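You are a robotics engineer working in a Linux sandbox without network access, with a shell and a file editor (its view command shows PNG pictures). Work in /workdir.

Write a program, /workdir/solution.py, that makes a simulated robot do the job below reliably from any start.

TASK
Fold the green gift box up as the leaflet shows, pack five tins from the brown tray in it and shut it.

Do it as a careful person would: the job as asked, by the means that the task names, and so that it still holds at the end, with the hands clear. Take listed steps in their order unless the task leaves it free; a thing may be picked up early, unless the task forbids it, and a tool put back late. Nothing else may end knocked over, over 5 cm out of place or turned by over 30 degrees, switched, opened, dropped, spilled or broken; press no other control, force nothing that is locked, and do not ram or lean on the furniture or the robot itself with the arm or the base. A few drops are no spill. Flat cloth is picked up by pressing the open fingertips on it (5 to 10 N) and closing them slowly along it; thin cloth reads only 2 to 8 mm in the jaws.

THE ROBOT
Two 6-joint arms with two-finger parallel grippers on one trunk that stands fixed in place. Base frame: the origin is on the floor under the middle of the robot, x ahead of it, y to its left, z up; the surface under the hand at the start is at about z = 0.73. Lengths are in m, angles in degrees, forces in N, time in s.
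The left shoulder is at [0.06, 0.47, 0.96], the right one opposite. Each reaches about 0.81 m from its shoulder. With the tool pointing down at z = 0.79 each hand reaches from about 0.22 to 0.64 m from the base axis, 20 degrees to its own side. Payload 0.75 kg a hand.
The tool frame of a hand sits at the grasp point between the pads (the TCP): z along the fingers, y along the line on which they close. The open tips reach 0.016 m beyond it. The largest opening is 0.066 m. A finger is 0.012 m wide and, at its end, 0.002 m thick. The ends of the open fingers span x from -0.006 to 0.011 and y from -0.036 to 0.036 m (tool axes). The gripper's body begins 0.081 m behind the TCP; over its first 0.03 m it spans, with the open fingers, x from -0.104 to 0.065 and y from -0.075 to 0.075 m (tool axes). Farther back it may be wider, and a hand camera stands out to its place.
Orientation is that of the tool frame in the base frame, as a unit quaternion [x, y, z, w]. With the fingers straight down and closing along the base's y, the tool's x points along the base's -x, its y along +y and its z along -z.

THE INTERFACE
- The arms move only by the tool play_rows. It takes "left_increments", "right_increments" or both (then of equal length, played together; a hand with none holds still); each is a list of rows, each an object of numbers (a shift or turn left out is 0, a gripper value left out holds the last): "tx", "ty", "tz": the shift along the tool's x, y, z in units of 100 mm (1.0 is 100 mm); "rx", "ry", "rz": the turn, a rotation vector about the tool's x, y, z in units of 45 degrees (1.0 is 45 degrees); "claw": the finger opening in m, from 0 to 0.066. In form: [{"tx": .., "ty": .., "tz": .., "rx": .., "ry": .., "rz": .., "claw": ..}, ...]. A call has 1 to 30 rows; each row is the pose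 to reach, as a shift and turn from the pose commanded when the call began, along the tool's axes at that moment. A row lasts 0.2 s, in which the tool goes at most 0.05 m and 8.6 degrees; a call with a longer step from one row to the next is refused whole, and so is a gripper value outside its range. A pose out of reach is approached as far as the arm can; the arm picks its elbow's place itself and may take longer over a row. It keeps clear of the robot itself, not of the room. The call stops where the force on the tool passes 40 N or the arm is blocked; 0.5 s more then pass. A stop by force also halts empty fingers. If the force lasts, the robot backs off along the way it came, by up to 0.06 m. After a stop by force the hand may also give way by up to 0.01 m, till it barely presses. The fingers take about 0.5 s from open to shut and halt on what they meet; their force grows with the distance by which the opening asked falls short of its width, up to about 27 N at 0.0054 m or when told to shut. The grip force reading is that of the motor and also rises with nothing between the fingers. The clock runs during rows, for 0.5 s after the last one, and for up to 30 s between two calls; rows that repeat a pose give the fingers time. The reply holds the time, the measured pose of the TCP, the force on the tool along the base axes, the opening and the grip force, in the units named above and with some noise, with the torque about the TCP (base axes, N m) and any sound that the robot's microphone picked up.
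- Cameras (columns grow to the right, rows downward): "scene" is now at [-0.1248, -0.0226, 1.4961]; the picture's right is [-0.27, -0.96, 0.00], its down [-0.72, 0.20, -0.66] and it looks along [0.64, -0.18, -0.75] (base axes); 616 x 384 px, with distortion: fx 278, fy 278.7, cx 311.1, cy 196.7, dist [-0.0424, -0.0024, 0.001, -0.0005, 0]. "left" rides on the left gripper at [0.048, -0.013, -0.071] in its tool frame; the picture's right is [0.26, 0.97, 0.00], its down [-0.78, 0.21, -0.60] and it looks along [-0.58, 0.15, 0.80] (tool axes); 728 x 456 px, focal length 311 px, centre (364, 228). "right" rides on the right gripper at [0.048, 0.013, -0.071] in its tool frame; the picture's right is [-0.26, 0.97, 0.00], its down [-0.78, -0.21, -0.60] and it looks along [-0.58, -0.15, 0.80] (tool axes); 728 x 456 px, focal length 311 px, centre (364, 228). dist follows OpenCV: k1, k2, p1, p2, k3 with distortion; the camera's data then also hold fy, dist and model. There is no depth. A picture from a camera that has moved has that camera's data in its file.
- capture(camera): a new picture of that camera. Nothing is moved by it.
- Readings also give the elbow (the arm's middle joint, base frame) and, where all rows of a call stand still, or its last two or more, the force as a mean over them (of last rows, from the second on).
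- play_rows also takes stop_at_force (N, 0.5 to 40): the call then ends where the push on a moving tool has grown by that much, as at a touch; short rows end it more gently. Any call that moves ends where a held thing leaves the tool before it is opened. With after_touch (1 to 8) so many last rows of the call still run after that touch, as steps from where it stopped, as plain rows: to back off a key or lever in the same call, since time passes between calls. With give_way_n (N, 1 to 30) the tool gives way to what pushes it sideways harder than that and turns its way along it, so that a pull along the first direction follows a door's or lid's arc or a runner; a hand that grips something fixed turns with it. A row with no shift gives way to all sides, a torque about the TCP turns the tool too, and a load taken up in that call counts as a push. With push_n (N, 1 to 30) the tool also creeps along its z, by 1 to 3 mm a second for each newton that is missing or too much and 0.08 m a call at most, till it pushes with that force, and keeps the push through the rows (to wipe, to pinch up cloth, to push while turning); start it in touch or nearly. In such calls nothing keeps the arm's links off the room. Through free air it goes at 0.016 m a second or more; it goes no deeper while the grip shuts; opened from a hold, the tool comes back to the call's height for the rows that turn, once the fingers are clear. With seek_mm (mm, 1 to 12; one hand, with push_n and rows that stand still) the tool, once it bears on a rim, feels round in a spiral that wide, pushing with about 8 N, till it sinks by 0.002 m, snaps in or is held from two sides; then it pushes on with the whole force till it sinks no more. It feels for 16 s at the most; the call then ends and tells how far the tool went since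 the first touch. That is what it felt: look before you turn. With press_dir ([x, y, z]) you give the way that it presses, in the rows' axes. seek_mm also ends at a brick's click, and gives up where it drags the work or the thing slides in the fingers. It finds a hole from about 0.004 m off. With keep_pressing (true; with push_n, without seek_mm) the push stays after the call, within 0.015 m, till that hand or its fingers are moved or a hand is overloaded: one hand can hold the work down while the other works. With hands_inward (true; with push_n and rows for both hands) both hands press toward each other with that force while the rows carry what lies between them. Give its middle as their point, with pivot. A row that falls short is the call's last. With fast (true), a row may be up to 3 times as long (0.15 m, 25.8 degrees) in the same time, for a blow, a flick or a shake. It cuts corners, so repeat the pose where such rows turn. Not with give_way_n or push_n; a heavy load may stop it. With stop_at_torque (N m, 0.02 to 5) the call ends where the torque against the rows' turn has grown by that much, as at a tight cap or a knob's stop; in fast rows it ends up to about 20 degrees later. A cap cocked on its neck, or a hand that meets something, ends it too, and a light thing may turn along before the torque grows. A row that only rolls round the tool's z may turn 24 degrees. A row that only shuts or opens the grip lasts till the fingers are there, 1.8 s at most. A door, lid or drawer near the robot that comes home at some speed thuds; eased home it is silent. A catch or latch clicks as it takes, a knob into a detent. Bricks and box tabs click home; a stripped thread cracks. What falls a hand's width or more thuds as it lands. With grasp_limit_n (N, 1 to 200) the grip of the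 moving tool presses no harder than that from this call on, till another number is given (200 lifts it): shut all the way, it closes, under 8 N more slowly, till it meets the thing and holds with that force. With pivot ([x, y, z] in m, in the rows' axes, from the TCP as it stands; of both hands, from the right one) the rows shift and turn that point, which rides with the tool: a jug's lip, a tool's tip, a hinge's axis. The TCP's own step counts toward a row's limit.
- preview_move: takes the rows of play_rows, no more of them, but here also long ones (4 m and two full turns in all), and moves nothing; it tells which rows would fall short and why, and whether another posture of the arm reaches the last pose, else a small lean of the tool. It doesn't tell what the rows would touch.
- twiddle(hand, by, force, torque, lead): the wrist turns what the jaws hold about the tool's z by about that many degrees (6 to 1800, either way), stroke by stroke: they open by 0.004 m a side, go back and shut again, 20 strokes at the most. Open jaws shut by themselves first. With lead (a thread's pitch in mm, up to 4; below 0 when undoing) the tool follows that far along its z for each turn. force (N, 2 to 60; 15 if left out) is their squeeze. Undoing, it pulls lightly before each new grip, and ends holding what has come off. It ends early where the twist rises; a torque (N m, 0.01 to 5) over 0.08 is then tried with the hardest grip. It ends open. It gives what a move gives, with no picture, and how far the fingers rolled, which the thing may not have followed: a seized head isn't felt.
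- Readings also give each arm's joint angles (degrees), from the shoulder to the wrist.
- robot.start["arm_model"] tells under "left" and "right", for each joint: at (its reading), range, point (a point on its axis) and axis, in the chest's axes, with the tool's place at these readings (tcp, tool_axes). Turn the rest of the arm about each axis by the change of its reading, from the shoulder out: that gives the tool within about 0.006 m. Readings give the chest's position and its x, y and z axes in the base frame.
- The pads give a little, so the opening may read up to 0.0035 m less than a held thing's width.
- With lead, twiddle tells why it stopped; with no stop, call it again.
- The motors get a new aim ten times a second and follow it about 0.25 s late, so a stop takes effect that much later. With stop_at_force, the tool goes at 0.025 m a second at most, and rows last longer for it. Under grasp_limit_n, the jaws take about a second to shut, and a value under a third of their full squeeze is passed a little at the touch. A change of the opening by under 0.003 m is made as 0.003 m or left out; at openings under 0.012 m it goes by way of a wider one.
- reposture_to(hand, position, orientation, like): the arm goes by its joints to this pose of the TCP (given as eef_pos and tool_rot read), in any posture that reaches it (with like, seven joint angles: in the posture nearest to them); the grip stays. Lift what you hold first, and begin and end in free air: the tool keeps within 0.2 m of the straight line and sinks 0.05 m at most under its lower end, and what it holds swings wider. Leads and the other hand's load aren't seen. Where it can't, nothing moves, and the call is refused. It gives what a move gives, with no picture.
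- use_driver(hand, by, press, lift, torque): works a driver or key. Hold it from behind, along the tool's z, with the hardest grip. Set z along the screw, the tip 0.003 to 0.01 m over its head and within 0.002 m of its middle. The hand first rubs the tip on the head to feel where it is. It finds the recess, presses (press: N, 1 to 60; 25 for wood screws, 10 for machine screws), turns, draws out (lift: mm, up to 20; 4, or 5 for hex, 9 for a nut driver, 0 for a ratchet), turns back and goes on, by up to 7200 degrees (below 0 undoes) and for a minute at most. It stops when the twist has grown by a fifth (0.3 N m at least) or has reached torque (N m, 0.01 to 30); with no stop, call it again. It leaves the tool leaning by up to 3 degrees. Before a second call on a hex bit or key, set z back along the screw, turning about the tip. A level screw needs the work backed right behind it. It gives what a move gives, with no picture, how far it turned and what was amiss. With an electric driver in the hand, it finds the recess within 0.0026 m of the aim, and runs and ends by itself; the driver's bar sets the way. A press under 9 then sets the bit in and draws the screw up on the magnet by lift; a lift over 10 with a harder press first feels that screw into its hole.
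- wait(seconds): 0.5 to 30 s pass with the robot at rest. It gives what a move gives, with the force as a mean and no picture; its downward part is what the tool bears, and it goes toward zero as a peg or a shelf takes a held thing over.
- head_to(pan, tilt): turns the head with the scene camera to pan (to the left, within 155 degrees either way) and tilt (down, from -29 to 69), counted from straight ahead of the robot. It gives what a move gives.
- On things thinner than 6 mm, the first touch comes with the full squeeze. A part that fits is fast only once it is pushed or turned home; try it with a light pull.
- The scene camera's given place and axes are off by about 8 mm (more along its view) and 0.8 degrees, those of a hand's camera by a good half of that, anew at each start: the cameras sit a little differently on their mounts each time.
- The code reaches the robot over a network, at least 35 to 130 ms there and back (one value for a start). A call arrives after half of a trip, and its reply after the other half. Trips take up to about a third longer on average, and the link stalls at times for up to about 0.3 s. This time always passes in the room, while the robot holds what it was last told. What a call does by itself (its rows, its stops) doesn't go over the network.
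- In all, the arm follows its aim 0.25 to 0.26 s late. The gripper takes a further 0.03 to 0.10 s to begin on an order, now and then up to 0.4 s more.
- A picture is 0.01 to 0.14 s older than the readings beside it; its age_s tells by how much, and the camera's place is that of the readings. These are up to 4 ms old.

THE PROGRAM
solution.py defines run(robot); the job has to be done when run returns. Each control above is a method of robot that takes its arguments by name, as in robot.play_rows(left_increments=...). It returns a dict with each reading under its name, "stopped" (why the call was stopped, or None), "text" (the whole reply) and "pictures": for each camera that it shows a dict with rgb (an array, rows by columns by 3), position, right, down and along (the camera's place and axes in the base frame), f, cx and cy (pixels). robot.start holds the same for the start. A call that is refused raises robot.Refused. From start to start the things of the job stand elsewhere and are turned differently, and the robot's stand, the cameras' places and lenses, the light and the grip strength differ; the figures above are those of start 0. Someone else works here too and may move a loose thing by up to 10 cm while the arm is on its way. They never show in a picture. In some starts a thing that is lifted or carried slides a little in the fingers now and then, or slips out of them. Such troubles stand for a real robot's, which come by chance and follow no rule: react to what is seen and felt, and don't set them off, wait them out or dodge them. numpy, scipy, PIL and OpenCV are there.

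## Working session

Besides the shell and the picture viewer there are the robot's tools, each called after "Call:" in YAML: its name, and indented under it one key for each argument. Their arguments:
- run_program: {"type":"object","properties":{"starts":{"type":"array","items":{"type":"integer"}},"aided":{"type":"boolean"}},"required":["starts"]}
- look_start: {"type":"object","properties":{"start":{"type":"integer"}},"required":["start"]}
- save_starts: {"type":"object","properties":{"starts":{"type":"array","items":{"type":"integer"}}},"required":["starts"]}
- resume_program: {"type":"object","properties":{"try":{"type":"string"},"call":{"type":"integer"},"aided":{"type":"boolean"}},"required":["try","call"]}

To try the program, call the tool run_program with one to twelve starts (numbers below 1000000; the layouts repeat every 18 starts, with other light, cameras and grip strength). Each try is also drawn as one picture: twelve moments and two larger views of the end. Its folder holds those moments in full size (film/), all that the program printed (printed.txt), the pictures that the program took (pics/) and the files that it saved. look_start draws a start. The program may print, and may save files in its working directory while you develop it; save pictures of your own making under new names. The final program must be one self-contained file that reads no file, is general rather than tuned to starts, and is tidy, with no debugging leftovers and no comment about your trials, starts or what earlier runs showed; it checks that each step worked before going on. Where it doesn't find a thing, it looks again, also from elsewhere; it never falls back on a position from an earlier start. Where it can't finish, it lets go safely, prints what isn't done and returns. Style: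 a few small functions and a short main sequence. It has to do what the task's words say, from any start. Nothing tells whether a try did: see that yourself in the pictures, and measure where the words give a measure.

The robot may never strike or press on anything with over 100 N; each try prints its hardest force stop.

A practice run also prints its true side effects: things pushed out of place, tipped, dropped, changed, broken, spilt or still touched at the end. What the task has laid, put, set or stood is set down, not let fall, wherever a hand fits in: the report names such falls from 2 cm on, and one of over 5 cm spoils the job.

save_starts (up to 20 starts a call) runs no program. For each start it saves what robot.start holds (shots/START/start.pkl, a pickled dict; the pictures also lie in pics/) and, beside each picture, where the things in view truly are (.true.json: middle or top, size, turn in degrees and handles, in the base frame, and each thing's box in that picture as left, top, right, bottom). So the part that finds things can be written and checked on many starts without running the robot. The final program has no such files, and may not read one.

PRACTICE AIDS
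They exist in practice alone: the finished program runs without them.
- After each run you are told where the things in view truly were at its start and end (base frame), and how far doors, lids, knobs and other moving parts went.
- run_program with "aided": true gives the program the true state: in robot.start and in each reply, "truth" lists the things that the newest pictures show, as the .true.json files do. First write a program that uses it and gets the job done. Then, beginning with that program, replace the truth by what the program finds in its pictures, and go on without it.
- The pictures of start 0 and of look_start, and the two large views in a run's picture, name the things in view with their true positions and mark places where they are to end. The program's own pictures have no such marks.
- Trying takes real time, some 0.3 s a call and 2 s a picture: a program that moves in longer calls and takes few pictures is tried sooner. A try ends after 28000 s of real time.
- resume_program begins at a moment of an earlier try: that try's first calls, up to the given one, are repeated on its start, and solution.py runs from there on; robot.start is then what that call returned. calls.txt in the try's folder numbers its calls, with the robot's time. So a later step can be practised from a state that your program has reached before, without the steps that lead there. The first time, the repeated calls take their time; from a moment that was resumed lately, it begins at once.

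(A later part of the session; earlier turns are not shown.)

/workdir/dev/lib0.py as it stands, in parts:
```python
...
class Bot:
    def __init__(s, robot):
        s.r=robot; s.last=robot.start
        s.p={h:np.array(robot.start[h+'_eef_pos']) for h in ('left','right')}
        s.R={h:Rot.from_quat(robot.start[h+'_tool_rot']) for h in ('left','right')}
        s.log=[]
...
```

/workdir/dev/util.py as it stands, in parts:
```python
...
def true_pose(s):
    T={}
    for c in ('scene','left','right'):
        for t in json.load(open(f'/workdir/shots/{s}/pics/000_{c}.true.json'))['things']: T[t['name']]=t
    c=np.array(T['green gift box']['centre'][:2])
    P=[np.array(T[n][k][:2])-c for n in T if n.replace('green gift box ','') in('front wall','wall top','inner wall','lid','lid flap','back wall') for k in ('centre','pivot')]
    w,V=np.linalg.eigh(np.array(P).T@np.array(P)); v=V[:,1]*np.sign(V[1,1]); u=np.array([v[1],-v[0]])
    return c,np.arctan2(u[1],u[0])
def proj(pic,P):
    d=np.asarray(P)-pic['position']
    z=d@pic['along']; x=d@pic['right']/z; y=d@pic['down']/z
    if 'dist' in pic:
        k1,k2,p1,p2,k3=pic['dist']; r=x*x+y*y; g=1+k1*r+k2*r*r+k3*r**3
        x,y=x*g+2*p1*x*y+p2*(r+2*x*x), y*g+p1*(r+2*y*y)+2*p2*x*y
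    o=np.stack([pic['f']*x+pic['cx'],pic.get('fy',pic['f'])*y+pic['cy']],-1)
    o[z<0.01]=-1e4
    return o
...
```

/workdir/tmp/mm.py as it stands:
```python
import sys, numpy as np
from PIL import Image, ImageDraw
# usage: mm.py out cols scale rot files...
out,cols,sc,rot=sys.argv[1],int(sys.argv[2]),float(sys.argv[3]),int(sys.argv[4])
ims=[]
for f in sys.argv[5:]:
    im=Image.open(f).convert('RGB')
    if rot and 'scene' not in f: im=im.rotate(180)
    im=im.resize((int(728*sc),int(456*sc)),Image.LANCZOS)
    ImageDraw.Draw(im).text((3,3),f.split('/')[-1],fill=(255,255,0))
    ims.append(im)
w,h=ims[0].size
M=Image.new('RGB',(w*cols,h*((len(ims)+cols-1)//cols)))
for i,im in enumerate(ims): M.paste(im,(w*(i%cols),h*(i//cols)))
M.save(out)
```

Call:
run_program:
  starts: [15,3]
  aided: true

```text
start 15: the program ran to its end; ended at 134 s after 115 calls; force stops 0; side effects: none; picture: runs/003_start15/film.png
truly, at the start (base frame, m): green gift box middle [0.392, 0.157, 0.731], turned -4.0 degrees; tin middle [0.371, -0.242, 0.749], turned 58.0 degrees; green gift box inside top [0.392, 0.159, 0.733], turned -4.0 degrees; tin middle [0.374, -0.171, 0.749], turned 83.0 degrees; tin middle [0.435, -0.209, 0.749], turned 33.0 degrees; tin middle [0.311, -0.203, 0.749], turned 108.0 degrees; tin middle [0.432, -0.281, 0.749], turned 8.0 degrees; brown tray middle [0.388, -0.216, 0.737], turned 58.0 degrees; green gift box front wall middle [0.383, 0.041, 0.731], turned to -0.0 degrees (shut 90.0, open 0.0); green gift box wall top middle [0.381, 0.012, 0.731], turned to -0.0 degrees (shut 90.0, open 0.0); green gift box left front ear middle [0.272, 0.048, 0.731], turned to -0.0 degrees (shut 90.0, open 0.0); green gift box inner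 wall middle [0.379, -0.015, 0.731], turned to 0.0 degrees (shut 90.0, open 0.0); green gift box left side middle [0.28, 0.165, 0.731], turned to 0.0 degrees (shut 90.0, open 0.0); green gift box right front ear middle [0.495, 0.032, 0.731], turned to -0.0 degrees (shut 90.0, open 0.0); green gift box right side middle [0.503, 0.149, 0.731], turned to 0.0 degrees (shut 90.0, open 0.0); green gift box back wall middle [0.4, 0.274, 0.731], turned to -0.0 degrees (shut 90.0, open 0.0)
truly, at the end (base frame, m): green gift box middle [0.392, 0.157, 0.731], turned -4.0 degrees; tin middle [0.371, -0.242, 0.749], turned 58.0 degrees; green gift box inside top [0.392, 0.159, 0.733], turned -4.0 degrees; tin middle [0.374, -0.171, 0.749], turned 83.0 degrees; tin middle [0.435, -0.209, 0.749], turned 33.0 degrees; tin middle [0.311, -0.203, 0.749], turned 108.0 degrees; tin middle [0.432, -0.281, 0.749], turned 8.0 degrees; green gift box left lid wing middle [0.307, 0.395, 0.731], turned to 0.0 degrees (shut 90.0, open 0.0); green gift box lid flap middle [0.415, 0.492, 0.731], turned to 0.0 degrees (shut 90.0, open 0.0); green gift box lid middle [0.408, 0.385, 0.731], turned to 0.0 degrees (shut 90.0, open 0.0); brown tray middle [0.388, -0.216, 0.737], turned 58.0 degrees; green gift box left back ear middle [0.289, 0.281, 0.731], turned to 0.0 degrees (shut 90.0, open 0.0); green gift box right lid wing middle [0.509, 0.381, 0.731], turned to 0.0 degrees (shut 90.0, open 0.0); green gift box back wall middle [0.4, 0.274, 0.731], turned to -0.0 degrees (shut 90.0, open 0.0); green gift box right back ear middle [0.511, 0.265, 0.731], turned to 0.0 degrees (shut 90.0, open 0.0)
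truly, parts that move: green gift box front wall turns from 90 (shut) to 0 (open) degrees: -0 at the start, -0 to -0 on the way, -0 at the end; green gift box wall top turns from 90 (shut) to 0 (open) degrees: -0 at the start, -0 to -0 on the way, -0 at the end; green gift box left front ear turns from 90 (shut) to 0 (open) degrees: -0 at the start, -0 to -0 on the way, -0 at the end; green gift box inner wall turns from 90 (shut) to 0 (open) degrees: 0 at the start, 0 to 0 on the way, 0 at the end; green gift box left side turns from 90 (shut) to 0 (open) degrees: 0 at the start, 0 to 0 on the way, 0 at the end; green gift box right front ear turns from 90 (shut) to 0 (open) degrees: -0 at the start, -0 to -0 on the way, -0 at the end; green gift box right side turns from 90 (shut) to 0 (open) degrees: 0 at the start, 0 to 0 on the way, 0 at the end; green gift box back wall turns from 90 (shut) to 0 (open) degrees: -0 at the start, -0 to -0 on the way, -0 at the end
] None
left cmd [0.4333 0.2658 0.8901] err mm [2.4 0.3 5.1] rot [-0.6 -0.5  0.3] F [2.3, 0.9, 4.1] None
left cmd [0.3242 0.1801 0.9789] err mm [-1.   0.6  0.4] rot [-0.6  0.1 -0.4] F [-5.4, 8.2, -3.2] None
left cmd [0.3242 0.1801 1.0289] err mm [-1.  -0.  -7.9] rot [0.8 0.6 0.1] F [0.3, -0.2, -5.1] None
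left cmd [0.3  0.5  1.05] err mm [ 1.5 -2.8 -2.4] rot [-0.9 -0.2 -0.2] F [8.1, 0.8, 1.8] None
right cmd [0.3656 0.036  0.9441] err mm [-1.  -3.6 -1. ] rot [-0.7  0.1 -0.1] F [-8.4, -10.2, -1.6] None
right cmd [0.4165 0.0318 0.8922] err mm [ 1.  -3.1 -2.8] rot [-0.4 -0.2 -0.2] F [-13.9, -13.0, -0.7] None
right cmd [0.3593 0.1128 0.841 ] err mm [ 0.4  0.3 -0.8] rot [-0.4  0.2  0.2] F [-1.2, -2.0, 2.5] None
right cmd [0.3756 0.0149 0.9076] err mm [  1.2   0.9 -12.7] rot [-0.7  0.8 -0.4] F [8.9, 11.6, -3.3] None
right cmd [0.3176 0.0862 0.925 ] err mm [-2.5 -0.9 -3.1] rot [-0.3  0.1  0.4] F [-5.3, -15.7, -1.2] None
right cmd [0.3227 0.1159 0.9296] err mm [-0.6  0.2 -4.7] rot [-0.8 -0.6  0.4] F [-7.4, -17.3, -2.0] None
right cmd [0.3711 0.0458 0.9437] err mm [  2.8  -1.  -14.2] rot [-1.7  0.6  0.1] F [12.0, 16.6, 0.1] None
right cmd [0.3824 0.0856 0.8897] err mm [ 3.1 -2.1 -2.3] rot [-0.7  0.2 -0.6] F [-10.1, -15.8, -0.6] None
right cmd [ 0.368  -0.0107  0.9508] err mm [ -1.8   2.7 -12.2] rot [-1.1  0.6 -0.1] F [8.6, 12.5, -0.6] None
right cmd [0.3629 0.0556 0.9128] err mm [-1.7 -0.  -2.7] rot [-0.4  0.1  0.3] F [-7.1, -12.8, -1.7] None
right cmd [0.3836 0.0473 0.9065] err mm [1.  1.6 1.4] rot [-0.1 -0.3  0.2] F [2.0, 3.7, 3.6] None
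right cmd [0.3728 0.0363 0.9879] err mm [  1.3  -0.2 -20.1] rot [-1.7  1.  -0.5] F [2.8, 3.5, -3.9] None
right cmd [0.2903 0.1112 0.9181] err mm [2.4 0.1 4.1] rot [-0.  -0.4 -0.3] F [-0.2, 1.5, 3.3] None
right cmd [0.3786 0.0675 0.9265] err mm [ 5.1 -4.2 -1.4] rot [-0.7 -0.1 -0.4] F [-9.4, -10.1, 0.0] None
right cmd [0.4355 0.0096 0.8953] err mm [ 1.3  0.9 -1.2] rot [-0.1  0.3 -0.7] F [-13.5, -11.4, -0.3] None
right cmd [0.416  0.0309 0.9381] err mm [  1.9  -0.  -15.2] rot [-1.3  1.  -0.4] F [16.3, 16.6, -0.5] None
right cmd [0.3012 0.003  0.9719] err mm [ 3.1  0.8 -9.2] rot [-1.   0.2  0. ] F [7.2, 12.5, 0.0] None
right cmd [0.3569 0.1176 0.8728] err mm [ 3.8 -1.7 -2. ] rot [-0.6  0.2 -0.3] F [-8.3, -17.0, -0.4] None
right cmd [0.3569 0.1176 0.9228] err mm [  2.8  -0.3 -37. ] rot [ 11.4 -15.9  35.8] F [-3.4, -8.8, 0.0] None
right cmd [ 0.3  -0.45  1.05] err mm [ 327.3   50.3 -124.5] rot [ 12.3 -15.8  35.3] F [-16.7, 0.3, -2.0] None

start 3: the program ran to its end; ended at 130 s after 115 calls; force stops 0; side effects: none; picture: runs/003_start3/film.png
truly, at the start (base frame, m): green gift box middle [0.41, 0.059, 0.731], turned -3.0 degrees; tin middle [0.452, -0.301, 0.749], turned 127.0 degrees; green gift box inside top [0.41, 0.061, 0.733], turned -3.0 degrees; tin middle [0.509, -0.257, 0.749], turned 77.0 degrees; tin middle [0.395, -0.344, 0.749], turned 177.0 degrees; tin middle [0.443, -0.23, 0.749], turned 102.0 degrees; tin middle [0.386, -0.273, 0.749], turned 152.0 degrees; green gift box left side middle [0.299, 0.066, 0.731], turned to 0.0 degrees (shut 90.0, open 0.0); green gift box left front ear middle [0.292, -0.052, 0.731], turned to -0.0 degrees (shut 90.0, open 0.0); green gift box left back ear middle [0.306, 0.182, 0.731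], turned to 0.0 degrees (shut 90.0, open 0.0); green gift box front wall middle [0.403, -0.058, 0.731], turned to -0.0 degrees (shut 90.0, open 0.0); green gift box back wall middle [0.417, 0.175, 0.731], turned to -0.0 degrees (shut 90.0, open 0.0); brown tray middle [0.433, -0.276, 0.737], turned 127.0 degrees; green gift box wall top middle [0.401, -0.086, 0.731], turned to -0.0 degrees (shut 90.0, open 0.0); green gift box right side middle [0.522, 0.052, 0.731], turned to 0.0 degrees (shut 90.0, open 0.0); green gift box inner wall middle [0.4, -0.114, 0.731], turned to 0.0 degrees (shut 90.0, open 0.0)
truly, at the end (base frame, m): green gift box middle [0.41, 0.059, 0.731], turned -3.0 degrees; tin middle [0.452, -0.301, 0.749], turned 127.0 degrees; green gift box inside top [0.41, 0.061, 0.733], turned -3.0 degrees; tin middle [0.509, -0.257, 0.749], turned 77.0 degrees; tin middle [0.395, -0.344, 0.749], turned 177.0 degrees; tin middle [0.443, -0.23, 0.749], turned 102.0 degrees; tin middle [0.386, -0.273, 0.749], turned 152.0 degrees; brown tray middle [0.433, -0.276, 0.737], turned 127.0 degrees; green gift box lid flap middle [0.431, 0.393, 0.731], turned to 0.0 degrees (shut 90.0, open 0.0); green gift box left lid wing middle [0.323, 0.296, 0.731], turned to 0.0 degrees (shut 90.0, open 0.0); green gift box lid middle [0.424, 0.287, 0.731], turned to 0.0 degrees (shut 90.0, open 0.0); green gift box inner wall middle [0.4, -0.114, 0.731], turned to 0.0 degrees (shut 90.0, open 0.0); yellow t-shirt middle [0.583, 0.635, 0.741], its own corners (two of the hem, then the upper outer ends) [[0.693, 0.663, 0.743], [0.692, 0.587, 0.738], [0.613, 0.569, 0.739], [0.613, 0.698, 0.741]], the middle of its top edge [0.695, 0.64, 0.739], 28% lying open; green gift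 box right lid wing middle [0.526, 0.284, 0.731], turned to 0.0 degrees (shut 90.0, open 0.0); green gift box left back ear middle [0.306, 0.182, 0.731], turned to 0.0 degrees (shut 90.0, open 0.0)
truly, parts that move: green gift box left side turns from 90 (shut) to 0 (open) degrees: 0 at the start, 0 to 0 on the way, 0 at the end; green gift box left front ear turns from 90 (shut) to 0 (open) degrees: -0 at the start, -0 to -0 on the way, -0 at the end; green gift box left back ear turns from 90 (shut) to 0 (open) degrees: 0 at the start, 0 to 0 on the way, 0 at the end; green gift box front wall turns from 90 (shut) to 0 (open) degrees: -0 at the start, -0 to -0 on the way, -0 at the end; green gift box back wall turns from 90 (shut) to 0 (open) degrees: -0 at the start, -0 to -0 on the way, -0 at the end; green gift box wall top turns from 90 (shut) to 0 (open) degrees: -0 at the start, -0 to -0 on the way, -0 at the end; green gift box right side turns from 90 (shut) to 0 (open) degrees: 0 at the start, 0 to 0 on the way, 0 at the end; green gift box inner wall turns from 90 (shut) to 0 (open) degrees: 0 at the start, 0 to 0 on the way, 0 at the end
3883 0.1287 0.9152] err mm [-0.1 -0.6 -5.8] rot [0.4 1.  0.6] F [8.5, -10.0, -1.6] None
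left cmd [0.3653 0.1299 0.9398] err mm [ 1.4 -1.  -3.8] rot [0.7 0.4 0.3] F [7.6, -8.6, -1.3] None
left cmd [0.3653 0.1299 0.9898] err mm [-1.9  0.6  1.7] rot [-0.4 -0.4 -0.2] F [-7.1, 8.2, -3.3] None
left cmd [0.3  0.5  1.05] err mm [ 2.5  1.8 -7.5] rot [-1.1  0.2  0. ] F [6.0, 1.2, 1.4] None
right cmd [0.3773 0.0148 0.841 ] err mm [ 1.7  0.2 -2. ] rot [-1.   0.2  0.2] F [-5.0, -6.3, 3.6] None
right cmd [0.3323 0.0343 0.996 ] err mm [-4.6 -3.9 -3.5] rot [-0.3 -0.1  0.2] F [-5.8, -10.9, -2.1] None
right cmd [0.3418 0.0409 0.9077] err mm [-0.6 -2.1  2.4] rot [-0.5  0.2 -0.2] F [0.9, 2.2, 4.1] None
right cmd [0.3145 0.0307 0.9041] err mm [  2.8  -3.  -14.6] rot [-1.7  0.5 -0.5] F [5.9, 14.2, -1.9] None
right cmd [ 0.3936 -0.0831  0.9076] err mm [ 1.1 -0.4 -8.5] rot [-1.   0.4  0.1] F [9.3, 8.0, -3.6] None
right cmd [ 0.4047 -0.051   0.9978] err mm [-0.6 -1.6 -1.6] rot [-0.2  0.3 -0.3] F [-9.3, -11.1, -3.9] None
right cmd [ 0.4271 -0.019   0.8947] err mm [ 0.8 -1.5 -0.5] rot [-0.6 -0.3  0.4] F [-7.6, -6.8, 0.6] None
right cmd [ 0.3356 -0.0118  0.925 ] err mm [  0.8  -0.4 -13.2] rot [-1.5  0.8 -0.4] F [6.0, 11.3, -1.2] None
right cmd [0.3407 0.0179 0.9296] err mm [-0.4 -2.6 -3.2] rot [-1.1 -0.6  0.3] F [-6.0, -10.4, -0.9] None
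right cmd [ 0.4216 -0.0357  0.932 ] err mm [ 5.  -3.4 -3.4] rot [-0.8 -0.4 -0.5] F [-9.9, -8.8, -1.0] None
right cmd [ 0.3891 -0.0522  0.9437] err mm [  2.3  -0.2 -11.8] rot [-1.1  0.8  0.2] F [10.2, 10.1, -1.1] None
right cmd [ 0.4004 -0.0124  0.8897] err mm [ 0.8 -3.2 -1.6] rot [-0.7  0.2 -0. ] F [-6.5, -6.2, 1.8] None
right cmd [ 0.386  -0.1087  0.9508] err mm [ 2.3  0.3 -6.7] rot [-0.7  0.8 -0.3] F [8.5, 7.2, -0.9] None
right cmd [0.3721 0.0539 0.8839] err mm [-2.  -2.9 -3. ] rot [-1.   0.2  0.4] F [-5.6, -9.3, 0.7] None
right cmd [ 0.2937 -0.0078  0.968 ] err mm [  1.8   5.6 -10.3] rot [-0.9  0.1  0.2] F [5.3, 12.6, -1.1] None
right cmd [ 0.3942 -0.0396  0.9731] err mm [ 2.  -0.9 -1.5] rot [-0.7 -0.2 -0.3] F [-8.6, -8.2, -2.1] None
right cmd [ 0.3809 -0.0424  0.9128] err mm [  1.8  -0.5 -11.6] rot [-1.3  0.9 -0.5] F [9.4, 11.2, -2.2] None
right cmd [0.3827 0.031  0.9073] err mm [ 0.6 -2.8 -2.6] rot [-0.5 -0.1 -0.1] F [-8.5, -12.3, -1.5] None
right cmd [0.3827 0.031  0.9573] err mm [  1.3  -1.8 -25.1] rot [ 2.1 -4.4 17.9] F [5.1, 7.2, 0.3] None
right cmd [ 0.3  -0.45  1.05] err mm [142.   -6.9 -51.6] rot [ 3.1 -3.2 17.6] F [-0.7, -0.3, -5.6] None
```

```bash
cd /workdir; P=runs/003_start15/pics; ls $P | grep png | tr '\n' ' '; Q=runs/003_start3/pics; python3 tmp/mm.py tmp/a.jpg 2 1 1 $(ls $P/*left.png | sed -n '3p;19p') $(ls $P/*right.png | sed -n '4p;18p') $(ls $Q/*left.png | sed -n '6p') $(ls $Q/*right.png | sed -n '2p')
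```

```text
000_left.png 000_right.png 000_scene.png 003_scene.png 006_left.png 010_left.png 013_left.png 017_left.png 020_left.png 024_left.png 027_left.png 031_left.png 034_left.png 038_left.png 041_left.png 045_left.png 049_left.png 052_left.png 056_left.png 059_left.png 063_left.png 067_left.png 073_right.png 076_right.png 080_right.png 083_right.png 087_right.png 090_right.png 094_right.png 098_right.png 101_right.png 104_right.png 108_right.png 111_right.png 115_right.png 118_right.png 122_right.png 125_right.png 129_right.png 132_right.png 
```

View /workdir/tmp/a.jpg

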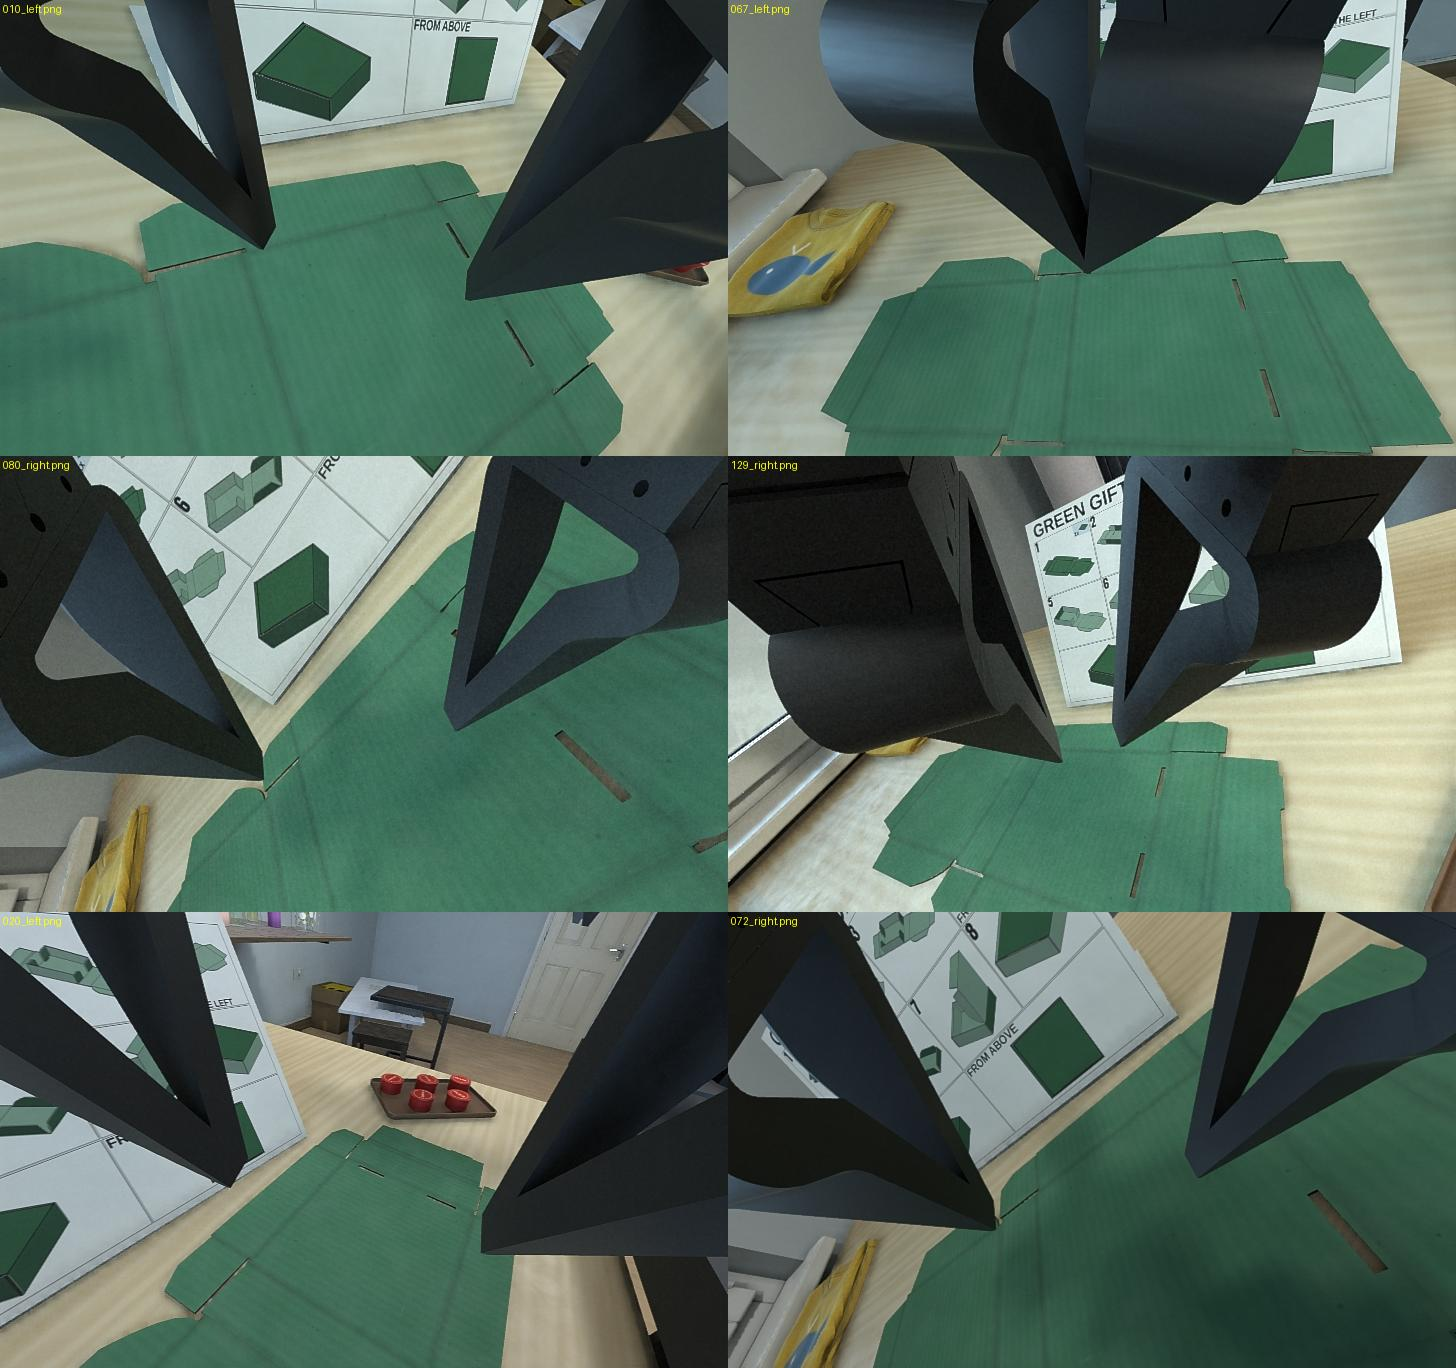

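```bash
cd /workdir && cat > dev/pnp.py <<'E'
import numpy as np, cv2
from scipy.spatial.transform import Rotation as Rot
from scipy.optimize import least_squares
from scipy.ndimage import map_coordinates
from util import *
HALF=[(30,-196),(31,-199),(64,-199),(65,-196),(80,-196),(82,-148.5),(83,-141.5),(88,-141.5),(89,-147.5),(123,-147.5),(134,-128),(134,-89),(136.5,-89),(136.5,89),(134,89),(134,124),(123.5,144.5),(90,144.5),(82.3,147.5),(99.5,156.5),(113.5,171.5),(123.5,192.5),(123.5,290.5),(82.3,305.5),(82.3,314),(77,314),(65,357)]
SLOT=[(30,-83),(66,-83),(66,-88),(30,-88)]
def edges(H=HALF,S=SLOT):
    H=np.array(H,float).reshape(-1,2); S=np.array(S,float).reshape(-1,2)
    E=[]
    for P in (np.vstack([H,(H*[-1,1])[::-1]]),S,(S*[-1,1])[::-1]):
        E+= [(a,b) for a,b in zip(P,np.roll(P,-1,0))]
    return np.array(E)/1000
def samples(E,step=0.003):
    I=[];T=[]
    for i,(a,b) in enumerate(E):
        L=np.linalg.norm(b-a)
        if L<0.012: continue
        t=np.linspace(0.0025/L,1-0.0025/L,int(L/step)); I+=[i]*len(t); T+=list(t)
    return np.array(I),np.array(T)
def pts(E,I,T,c,a,z=0.733):
    P=E[I,0]+(E[I,1]-E[I,0])*T[:,None]; D=E[I,1]-E[I,0]; D/=np.linalg.norm(D,axis=1)[:,None]
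    M=np.array([[np.cos(a),np.sin(a),0],[-np.sin(a),np.cos(a),0]])
    return P@M+[c[0],c[1],z], D@M
def cam(pic,x):
    R=Rot.from_rotvec(x[:3]); o=dict(pic); o['position']=pic['position']+x[3:6]
    for k in('right','down','along'): o[k]=R.apply(pic[k])
    return o
def green(rgb):
    f=cv2.GaussianBlur(rgb.astype(np.float32),(0,0),0.8)
    R,G,B=f[...,0],f[...,1],f[...,2]
    return np.clip(np.minimum((G-R)/(G+R+12)/0.2,(G-B)/(G+B+12)/0.04+0.3),0,1), f
def match(pic,g,f,P,D,rng):
    q=proj(pic,P); t=proj(pic,P+D*1e-4)-q; t/=np.linalg.norm(t,axis=1)[:,None]+1e-12
    n=np.stack([-t[:,1],t[:,0]],1)
    s=np.arange(-rng-4,rng+4.1,0.5)
    X=q[:,None]+n[:,None]*s[None,:,None]-0.5
    sm=lambda im:map_coordinates(im,[X[...,1],X[...,0]],order=1,cval=np.nan)
    G=sm(g); R=sm(f[...,0])
    k=5
    ok=(G[:,:-2*k]>0.65)&(G[:,2*k:]<0.3)&(R[:,2*k:]>R[:,:-2*k]*1.25)
    dg=(G[:,k-1:-k-1]-G[:,k+1:len(s)-k+1])
    sc=np.where(ok,dg,0)*np.exp(-0.5*(s[k:-k]/rng)**2); sc=np.nan_to_num(sc)
    j=sc.argmax(1); good=sc.max(1)>0.02
    # subpixel on R-G
    C=sm(f[...,0]-f[...,1]); d=np.nan_to_num(np.diff(C,axis=1)).clip(0)**2; sm_=(s[1:]+s[:-1])/2
    w=d*(np.abs(sm_[None]-s[k:-k][j][:,None])<2.6)
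    off=(w*sm_).sum(1)/(w.sum(1)+1e-9)
    return good,q+n*off[:,None],n
def fit(pic,c,a,E=None):
    E=edges() if E is None else E
    I,T=samples(E); P,D=pts(E,I,T,c,a); g,f=green(pic['rgb']); x=np.zeros(6)
    for rng in (50,40,25,15,8,4,3):
        ok,q,n=match(cam(pic,x),g,f,P,D,rng)
        r=lambda x:np.r_[((proj(cam(pic,x),P[ok])-q[ok])*n[ok]).sum(1),x[:3]/0.08*rng/3,x[3:]/0.01*rng/3]
        x=least_squares(r,x,loss='cauchy',f_scale=rng/4,x_scale=[1,1,1,.2,.2,.2]).x
    res=r(x)[:-6]
    return x,dict(I=I[ok],T=T[ok],q=q[ok],n=n[ok],res=res)
E
cat > tmp/f.py <<'E'
import sys; sys.path.insert(0,'dev')
from pnp import *
np.set_printoptions(suppress=True,linewidth=200)
out=[]
for s in (15,3):
    log=pickle.load(open(f'runs/003_start{s}/log.pkl','rb')); c,a=true_pose(s)
    for h,r,l in log:
        pic=r['pictures'][h]
        x,m=fit(pic,c,a)
        d=0
        if h!='scene':
            p=np.array(l[h+'_eef_pos']); d=Rot.from_rotvec(x[:3]).apply(p-pic['position'])+pic['position']+x[3:]-p
        print(s,h,len(m['res']),round(np.median(abs(m['res'])),2),np.degrees(x[:3]).round(1),(x[3:]*1000).round(1),np.round(d*1000,1))
        out.append((s,h,{k:v for k,v in pic.items() if k!='rgb'},l,x,m))
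pickle.dump(out,open('tmp/cal.pkl','wb'))
E
time python3 tmp/f.py
```

```text
15 scene 508 0.12 [ 1.3 -0.2 -0.6] [-5.3  1.4  2.7] 0
15 left 217 0.15 [-0.2  0.8  4.3] [-0.6 -3.   0.4] [-2.4 -0.5 -0.1]
15 left 195 0.31 [-0.4  1.3  4.2] [-4.7  0.5  1.8] [-3.2  1.8  1.5]
15 left 297 0.26 [-1.5  0.7  4.4] [-1.7 -5.2 -1.5] [-5.2 -2.  -3.2]
15 left 258 0.24 [-1.2  0.8  4.4] [-6.7 -0.  -1.7] [-6.   2.6 -2. ]
15 left 382 0.24 [-1.1  1.1  3.9] [-6.  -6.1 -0.9] [-8.4 -3.7 -2.2]
15 left 296 0.23 [-0.8  0.6  4.2] [-7.5 -1.4  0.8] [-7.   0.6  0.6]
15 left 278 0.2 [-1.2  1.2  4.3] [-7.5  1.6 -0.8] [-3.5  2.4  0.1]
15 left 349 0.31 [-1.6  2.   4. ] [-0.3 -4.3  4.5] [-3.2 -3.8  3.1]
15 left 264 0.28 [-1.   2.1  4. ] [-1.6 -4.7  4.2] [-3.4 -3.3  3.1]
15 left 332 0.32 [-1.3  2.   3.7] [-0.5 -4.3  5.6] [-2.  -4.1  5. ]
15 left 335 0.36 [-0.4  0.3  3.5] [-4.5  0.6  0.9] [-4.6  2.   0.8]
15 left 344 0.25 [-1.6  1.1  3.9] [-4.  -3.6 -0. ] [-7.3 -2.3 -1.8]
15 left 267 0.39 [-0.3  0.6  3.7] [-4.5  2.5  1.1] [-4.   3.4  0.9]
15 left 287 0.18 [-0.7  1.6  4.1] [-7.7 -0.7  3. ] [-4.2  0.9  3. ]
15 left 319 0.31 [-0.7  0.   3.7] [-3.5 -4.4 -2.3] [-6.6 -2.4 -2.8]
15 left 301 0.26 [-0.6  1.5  3.7] [-2.6 -3.3  5.4] [-3.3 -2.3  4.9]
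15 left 210 0.13 [-0.4  1.8  4. ] [-1.7  5.6 -0.4] [2.6 4.4 0.5]
15 left 334 0.28 [-1.   0.9  4.1] [-4.2 -3.7 -0.9] [-5.8 -0.6 -2. ]
15 right 346 0.26 [ 1.5  0.4 -0.6] [-0.6 -9.9  8.1] [-0.2 -9.2  9.6]
15 right 317 0.33 [ 1.8  0.5 -0.6] [ 2.  -9.9  9.7] [ 2.3 -8.5 11.4]
15 right 183 0.18 [ 1.6  0.4 -0.7] [  2.9 -13.5   5.7] [  2.8 -12.6   6. ]
15 right 317 0.27 [ 1.6  0.3 -1. ] [  0.5 -10.4   8.2] [ 1.2 -9.9  9.4]
15 right 331 0.29 [ 1.1  1.1 -0.1] [-3.3 -8.1  7.5] [-4.1 -7.3  7.3]
15 right 316 0.26 [1.2 1.2 0.2] [-1.  -9.7  7.4] [-2.1 -8.5  7.2]
15 right 251 0.23 [ 1.8  0.5 -0.5] [-0.6 -9.1 10.2] [-1.2 -7.1 10. ]
15 right 280 0.17 [ 1.3  0.8 -0.4] [  2.8 -10.9   9.5] [  2.9 -10.   11.3]
15 right 353 0.25 [ 1.2  1.  -0.7] [ 4.5 -8.6 10. ] [ 4.5 -7.4 11.7]
15 right 310 0.3 [ 1.   1.2 -0.3] [ 3.2 -6.  10. ] [ 2.4 -4.9 11.4]
15 right 295 0.32 [ 1.6  1.1 -0.4] [ 3.6 -9.2  9.3] [ 3.1 -8.2 10.6]
15 right 326 0.2 [1.3 0.8 0.1] [ 1.2 -6.6  9.9] [ 0.3 -5.5 11.5]
15 right 246 0.16 [ 1.2  1.2 -0.1] [ -1.1 -11.5   6.9] [ -2.  -10.6   5.9]
15 right 248 0.18 [ 1.9  1.  -0.9] [  6.  -13.9   8.5] [  5.7 -12.7   9.1]
15 right 316 0.38 [ 2.1  0.3 -1. ] [  3.6 -11.9   8.3] [  4.2 -10.4  10.3]
15 right 323 0.26 [ 1.6  0.9 -0.4] [ 6.  -7.9  8.8] [ 5.9 -6.4 11.2]
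15 right 301 0.19 [ 1.5  0.6 -0.4] [-4.  -9.9  6. ] [-4.2 -9.2  6.5]
15 right 145 0.19 [ 0.8  0.9 -0.3] [-0.  -8.5  9.5] [-0.4 -8.  10.2]
3 scene 554 0.15 [0.1 0.  0.9] [ 7.   4.4 -4.7] 0
3 left 234 0.19 [ 2.3 -0.7  1.8] [21.1  6.4 -5.8] [20.4 10.3 -3.6]
3 left 255 0.28 [ 2.7 -1.2  1.9] [ 10.   -7.3 -12.2] [ 12.   -2.5 -12.1]
3 left 324 0.27 [ 2.9 -0.5  2.1] [ 17.4   1.2 -12.4] [ 17.3   6.4 -11. ]
3 left 263 0.28 [ 3.1 -0.6  1.8] [  7.5  -7.  -12. ] [  8.8  -1.6 -12.4]
3 left 268 0.21 [2.3 1.1 0.8] [  0.  -14.7  -7.4] [ -0.  -12.3 -10.5]
3 left 293 0.34 [2.6 1.5 0.3] [ 10.1  -1.1 -16. ] [  8.    2.6 -16.8]
3 left 246 0.25 [2.9 1.  0.4] [  7.3  -4.3 -15.4] [  6.1  -0.2 -16.6]
3 left 295 0.22 [ 2.4  2.4 -0.4] [  7.3  -7.  -15.5] [  3.8  -3.9 -17.4]
3 left 322 0.21 [ 2.7 -0.3  2.1] [ 16.3   5.8 -12.4] [ 15.5  10.5 -10.5]
3 left 271 0.17 [2.4 1.8 0.3] [  0.4 -16.2  -5. ] [ -0.8 -14.   -8.6]
3 left 231 0.14 [ 2.7 -0.4  2.4] [22.2 -1.8 -8.4] [22.2  3.6 -7.4]
3 left 134 0.13 [ 2.  -0.1  1.5] [20.1 -2.8 -7.3] [20.3  0.8 -7.4]
3 left 257 0.28 [ 2.8 -0.6  1.7] [  4.8  -9.5 -10.7] [  6.6  -5.2 -12.1]
3 left 163 0.15 [ 2.2  2.  -0.2] [  8.6 -10.2 -11.3] [  6.2  -7.8 -14.2]
3 left 248 0.23 [3.  0.4 1.5] [  1.1 -14.4  -8. ] [  2.3 -10.7 -11.1]
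3 left 100 0.07 [4.3 0.  1.7] [ 1.3 -7.5 -5.5] [ 1.8 -0.7 -6.7]
3 left 147 0.2 [ 2.3 -0.6  1.4] [  0.   -9.2 -10.5] [  1.9  -6.  -12.2]
3 left 124 0.08 [1.7 0.2 0.9] [ 1.1 -0.1 -9.9] [  1.9   1.9 -11.9]
3 right 205 0.25 [-2.7 -7.1  7. ] [-14.3  -3.9  -7.7] [-10.6   1.   -1.3]
3 right 313 0.14 [-2.  -5.4  6.6] [-8.1 -0.7 -4.5] [-1.5  3.9  1.2]
3 right 242 0.27 [-2.2 -5.7  7.6] [-9.7 -3.3 -4. ] [-6.3  3.6  2.2]
3 right 308 0.16 [-3.2 -4.3  8.1] [-2.1  1.6  5.6] [-7.7  4.1  4.7]
3 right 345 0.3 [-2.3 -5.8  7.1] [-5.9 -4.  -5.3] [-8.1 -0.6 -3.3]
3 right 358 0.22 [-2.6 -4.5  6.5] [1.9 3.1 4.1] [-1.  -0.6  0.3]
3 right 189 0.17 [-1.3 -5.5  6.5] [-8.8 -1.9 -6.2] [-3.4  1.  -2.7]
3 right 310 0.3 [-2.5 -5.2  7.8] [-4.4 -1.7 -1.5] [-6.9  3.8  1.4]
3 right 318 0.2 [-2.1 -5.3  7.7] [-1.7 -4.1 -2.2] [-4.4  1.7  1.1]
3 right 324 0.3 [-1.5 -5.6  6.4] [-5.  -2.7 -6.7] [-4.4 -0.1 -4.3]
3 right 276 0.19 [-2.1 -5.9  6.8] [-9.7 -1.7 -6.8] [-3.4  1.  -2.6]
3 right 293 0.14 [-2.5 -5.5  7.2] [ 0.2 -0.4  1.9] [-5.5 -2.2 -1.4]
3 right 396 0.3 [-3.4 -4.9  7.3] [2.3 4.5 5. ] [-1.9 -1.  -0.7]
3 right 219 0.22 [-1.8 -6.3  7.2] [-6.8 -5.1 -5.9] [-6.1  0.6 -0.6]
3 right 339 0.21 [-2.3 -4.9  7.8] [-4.1 -3.3 -2.4] [-4.1  4.1  2.2]
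3 right 315 0.23 [-1.6 -5.8  6.4] [-5.3 -3.6 -7. ] [-4.6 -0.3 -3.9]
3 right 268 0.33 [-2.9 -4.5  7.7] [1.9 6.3 5.1] [-1.6  0.9  0.7]
3 right 126 0.14 [-2.6 -3.5  7.1] [5.  3.1 4.9] [1.  2.7 3.2]
real	0m6.630s
user	0m6.141s
sys	0m0.492s
```

```bash
cd /workdir && cat > dev/kin.py <<'E'
import numpy as np
from scipy.spatial.transform import Rotation as Rot
def Rz(a): c,s=np.cos(a),np.sin(a); return np.array([[c,-s,0],[s,c,0],[0,0,1.]])
def Ry(a): c,s=np.cos(a),np.sin(a); return np.array([[c,0,s],[0,1.,0],[-s,0,c]])
SH={'left':np.array([0.06,0.47,0.96]),'right':np.array([0.06,-0.47,0.96])}
LINK=np.array([[0,0,0],[0.06,0,0.3],[0,0,0.2],[0,0,0.1],[0,0,0.105],[0,0,0.095]])
def chain(q):
    R=np.eye(3); p=np.zeros(3); P=[];A=[];Rs=[]
    for i,f in enumerate((Rz,Ry,Ry,Rz,Ry,Rz)):
        P.append(p); A.append(R[:,2] if f is Rz else R[:,1]); R=R@f(q[i]); p=p+R@LINK[i]; Rs.append(R)
    return p,R,np.array(P),np.array(A)
def joints(l,h):
    q=np.radians(np.delete(l[h+'_joint angles'],2)); 
    if h=='left': q*=[-1,1,1,-1,1,-1]
    return q
def grav(q):
    p,R,P,A=chain(q)
    C=[(P[1]+P[2])/2*1.3,(P[2]+P[3])/2,(P[3]+P[4])/2,(P[4]+P[5])/2,P[5]+R@[-0.005,0,0.0]]
    m=[0.8,0.32,0.41,0.12,0.75]
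    return np.array([sum(np.cross(C[k]-P[i],[0,0,-9.81*m[k]])@A[i] for k in range(max(i-1,0),5)) for i in range(6)])
E
cat > tmp/ba.py <<'E'
import sys; sys.path.insert(0,'dev')
from pnp import *
from kin import *
from scipy.sparse import lil_matrix
np.set_printoptions(suppress=True,linewidth=200)
D=pickle.load(open('tmp/cal.pkl','rb'))
e=[]
for s,h,pic,l,x,m in D:
    if h!='scene':
        p,R,_,_=chain(joints(l,h)); e.append(np.r_[(p+SH[h]-l[h+'_eef_pos'])*1000,(Rot.from_matrix(R)*Rot.from_quat(l[h+'_tool_rot']).inv()).as_rotvec(degrees=True)])
print(np.mean(e,0).round(2),np.std(e,0).round(2))
TP={s:true_pose(s) for s in (15,3)}
H0=np.array(HALF,float).ravel(); S0=np.array(SLOT,float).ravel(); n0=len(H0)+8
cams=sorted({(d[0],d[1]) for d in D})
def res(z):
    E=edges(z[:len(H0)],z[len(H0):n0]); out=[(z[:n0]-np.r_[H0,S0])/1.0]
    for i,(s,h,pic,l,x,m) in enumerate(D):
        k=cams.index((s,h)); ci=z[n0+4*k:n0+4*k+4]
        P,_=pts(E,m['I'],m['T'],*TP[s]); c=cam(pic,z[n0+24+6*i:n0+30+6*i]*0.001); c['f']*=1+ci[0]/300; c['cx']+=ci[1]; c['cy']+=ci[2]
        if 'fy' in c: c['fy']*=1+ci[0]/300
        out.append(((proj(c,P)-m['q'])*m['n']).sum(1)+ci[3])
    return out
z=np.r_[H0,S0,np.zeros(24),np.concatenate([d[4]*1000 for d in D])]
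r=res(z); S=lil_matrix((sum(map(len,r)),len(z))); S[:,:n0+24]=1; a=n0
for i,rr in enumerate(r[1:]): S[a:a+len(rr),n0+24+6*i:n0+30+6*i]=1; a+=len(rr)
from scipy.optimize._numdiff import approx_derivative
f=lambda z:np.concatenate(res(z))
for it in range(5):
    r=f(z); J=approx_derivative(f,z,method='2-point',abs_step=1e-4,sparsity=S).tocsr(); w=1/(1+(r/0.4)**2); w[:n0]=1
    Jw=J.multiply(w[:,None]).tocsr(); z=z-np.linalg.solve((J.T@Jw).toarray()+1e-3*np.eye(len(z)),Jw.T@r); print(np.median(abs(r)))
print([tuple(map(float,p)) for p in z[:n0].reshape(-1,2).round(1)]); print(cams); print(z[n0:n0+24].reshape(-1,4).round(2))
print({k:v for k,v in D[1][2].items()},D[40][2])
E
time python3 tmp/ba.py
```

```text
[ 0.27  0.03 -0.33 -0.    0.01  0.  ] [0.32 0.42 0.33 0.07 0.07 0.07]
0.22653406301497064
0.06848124175704629
0.06607574720189271
0.0659939341407004
0.06589679415003606
[(30.0, -196.1), (31.0, -199.0), (64.0, -199.0), (65.0, -196.1), (80.4, -196.0), (83.3, -148.6), (83.0, -141.5), (88.0, -141.5), (89.0, -148.0), (124.0, -148.0), (134.1, -128.0), (134.0, -89.0), (136.0, -89.0), (136.0, 89.0), (134.0, 89.0), (134.1, 124.8), (124.1, 144.9), (90.0, 145.0), (82.9, 146.3), (99.1, 154.8), (112.4, 171.9), (123.5, 193.2), (123.4, 290.8), (82.8, 306.7), (82.3, 314.0), (76.8, 313.9), (65.2, 355.2), (30.0, -83.0), (66.0, -83.0), (66.0, -87.3), (30.0, -87.3)]
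[(3, 'left'), (3, 'right'), (3, 'scene'), (15, 'left'), (15, 'right'), (15, 'scene')]
[[-0.03 -0.12  0.55 -0.13]
 [-0.48 -0.11  0.24 -0.24]
 [ 1.84  3.97 -4.24 -0.67]
 [-0.43 -0.1   0.09 -0.15]
 [-0.72 -0.17 -0.61 -0.22]
 [ 1.35  1.76 -2.13 -0.32]]
{'position': array([0.3674, 0.1862, 0.9934]), 'right': array([0.3241, 0.9132, 0.2469]), 'down': array([ 0.8274, -0.4001,  0.3939]), 'along': array([ 0.4585,  0.0766, -0.8854]), 'f': 310.8, 'cx': 364.0, 'cy': 228.0, 'age_s': 0.04} {'position': array([0.2738, 0.0397, 1.0686]), 'right': array([-0.3703,  0.9231, -0.1041]), 'down': array([0.6466, 0.3365, 0.6847]), 'along': array([ 0.6671,  0.1863, -0.7214]), 'f': 310.8, 'cx': 364.0, 'cy': 228.0, 'age_s': 0.14}
real	0m6.402s
user	0m6.038s
sys	0m0.421s
```

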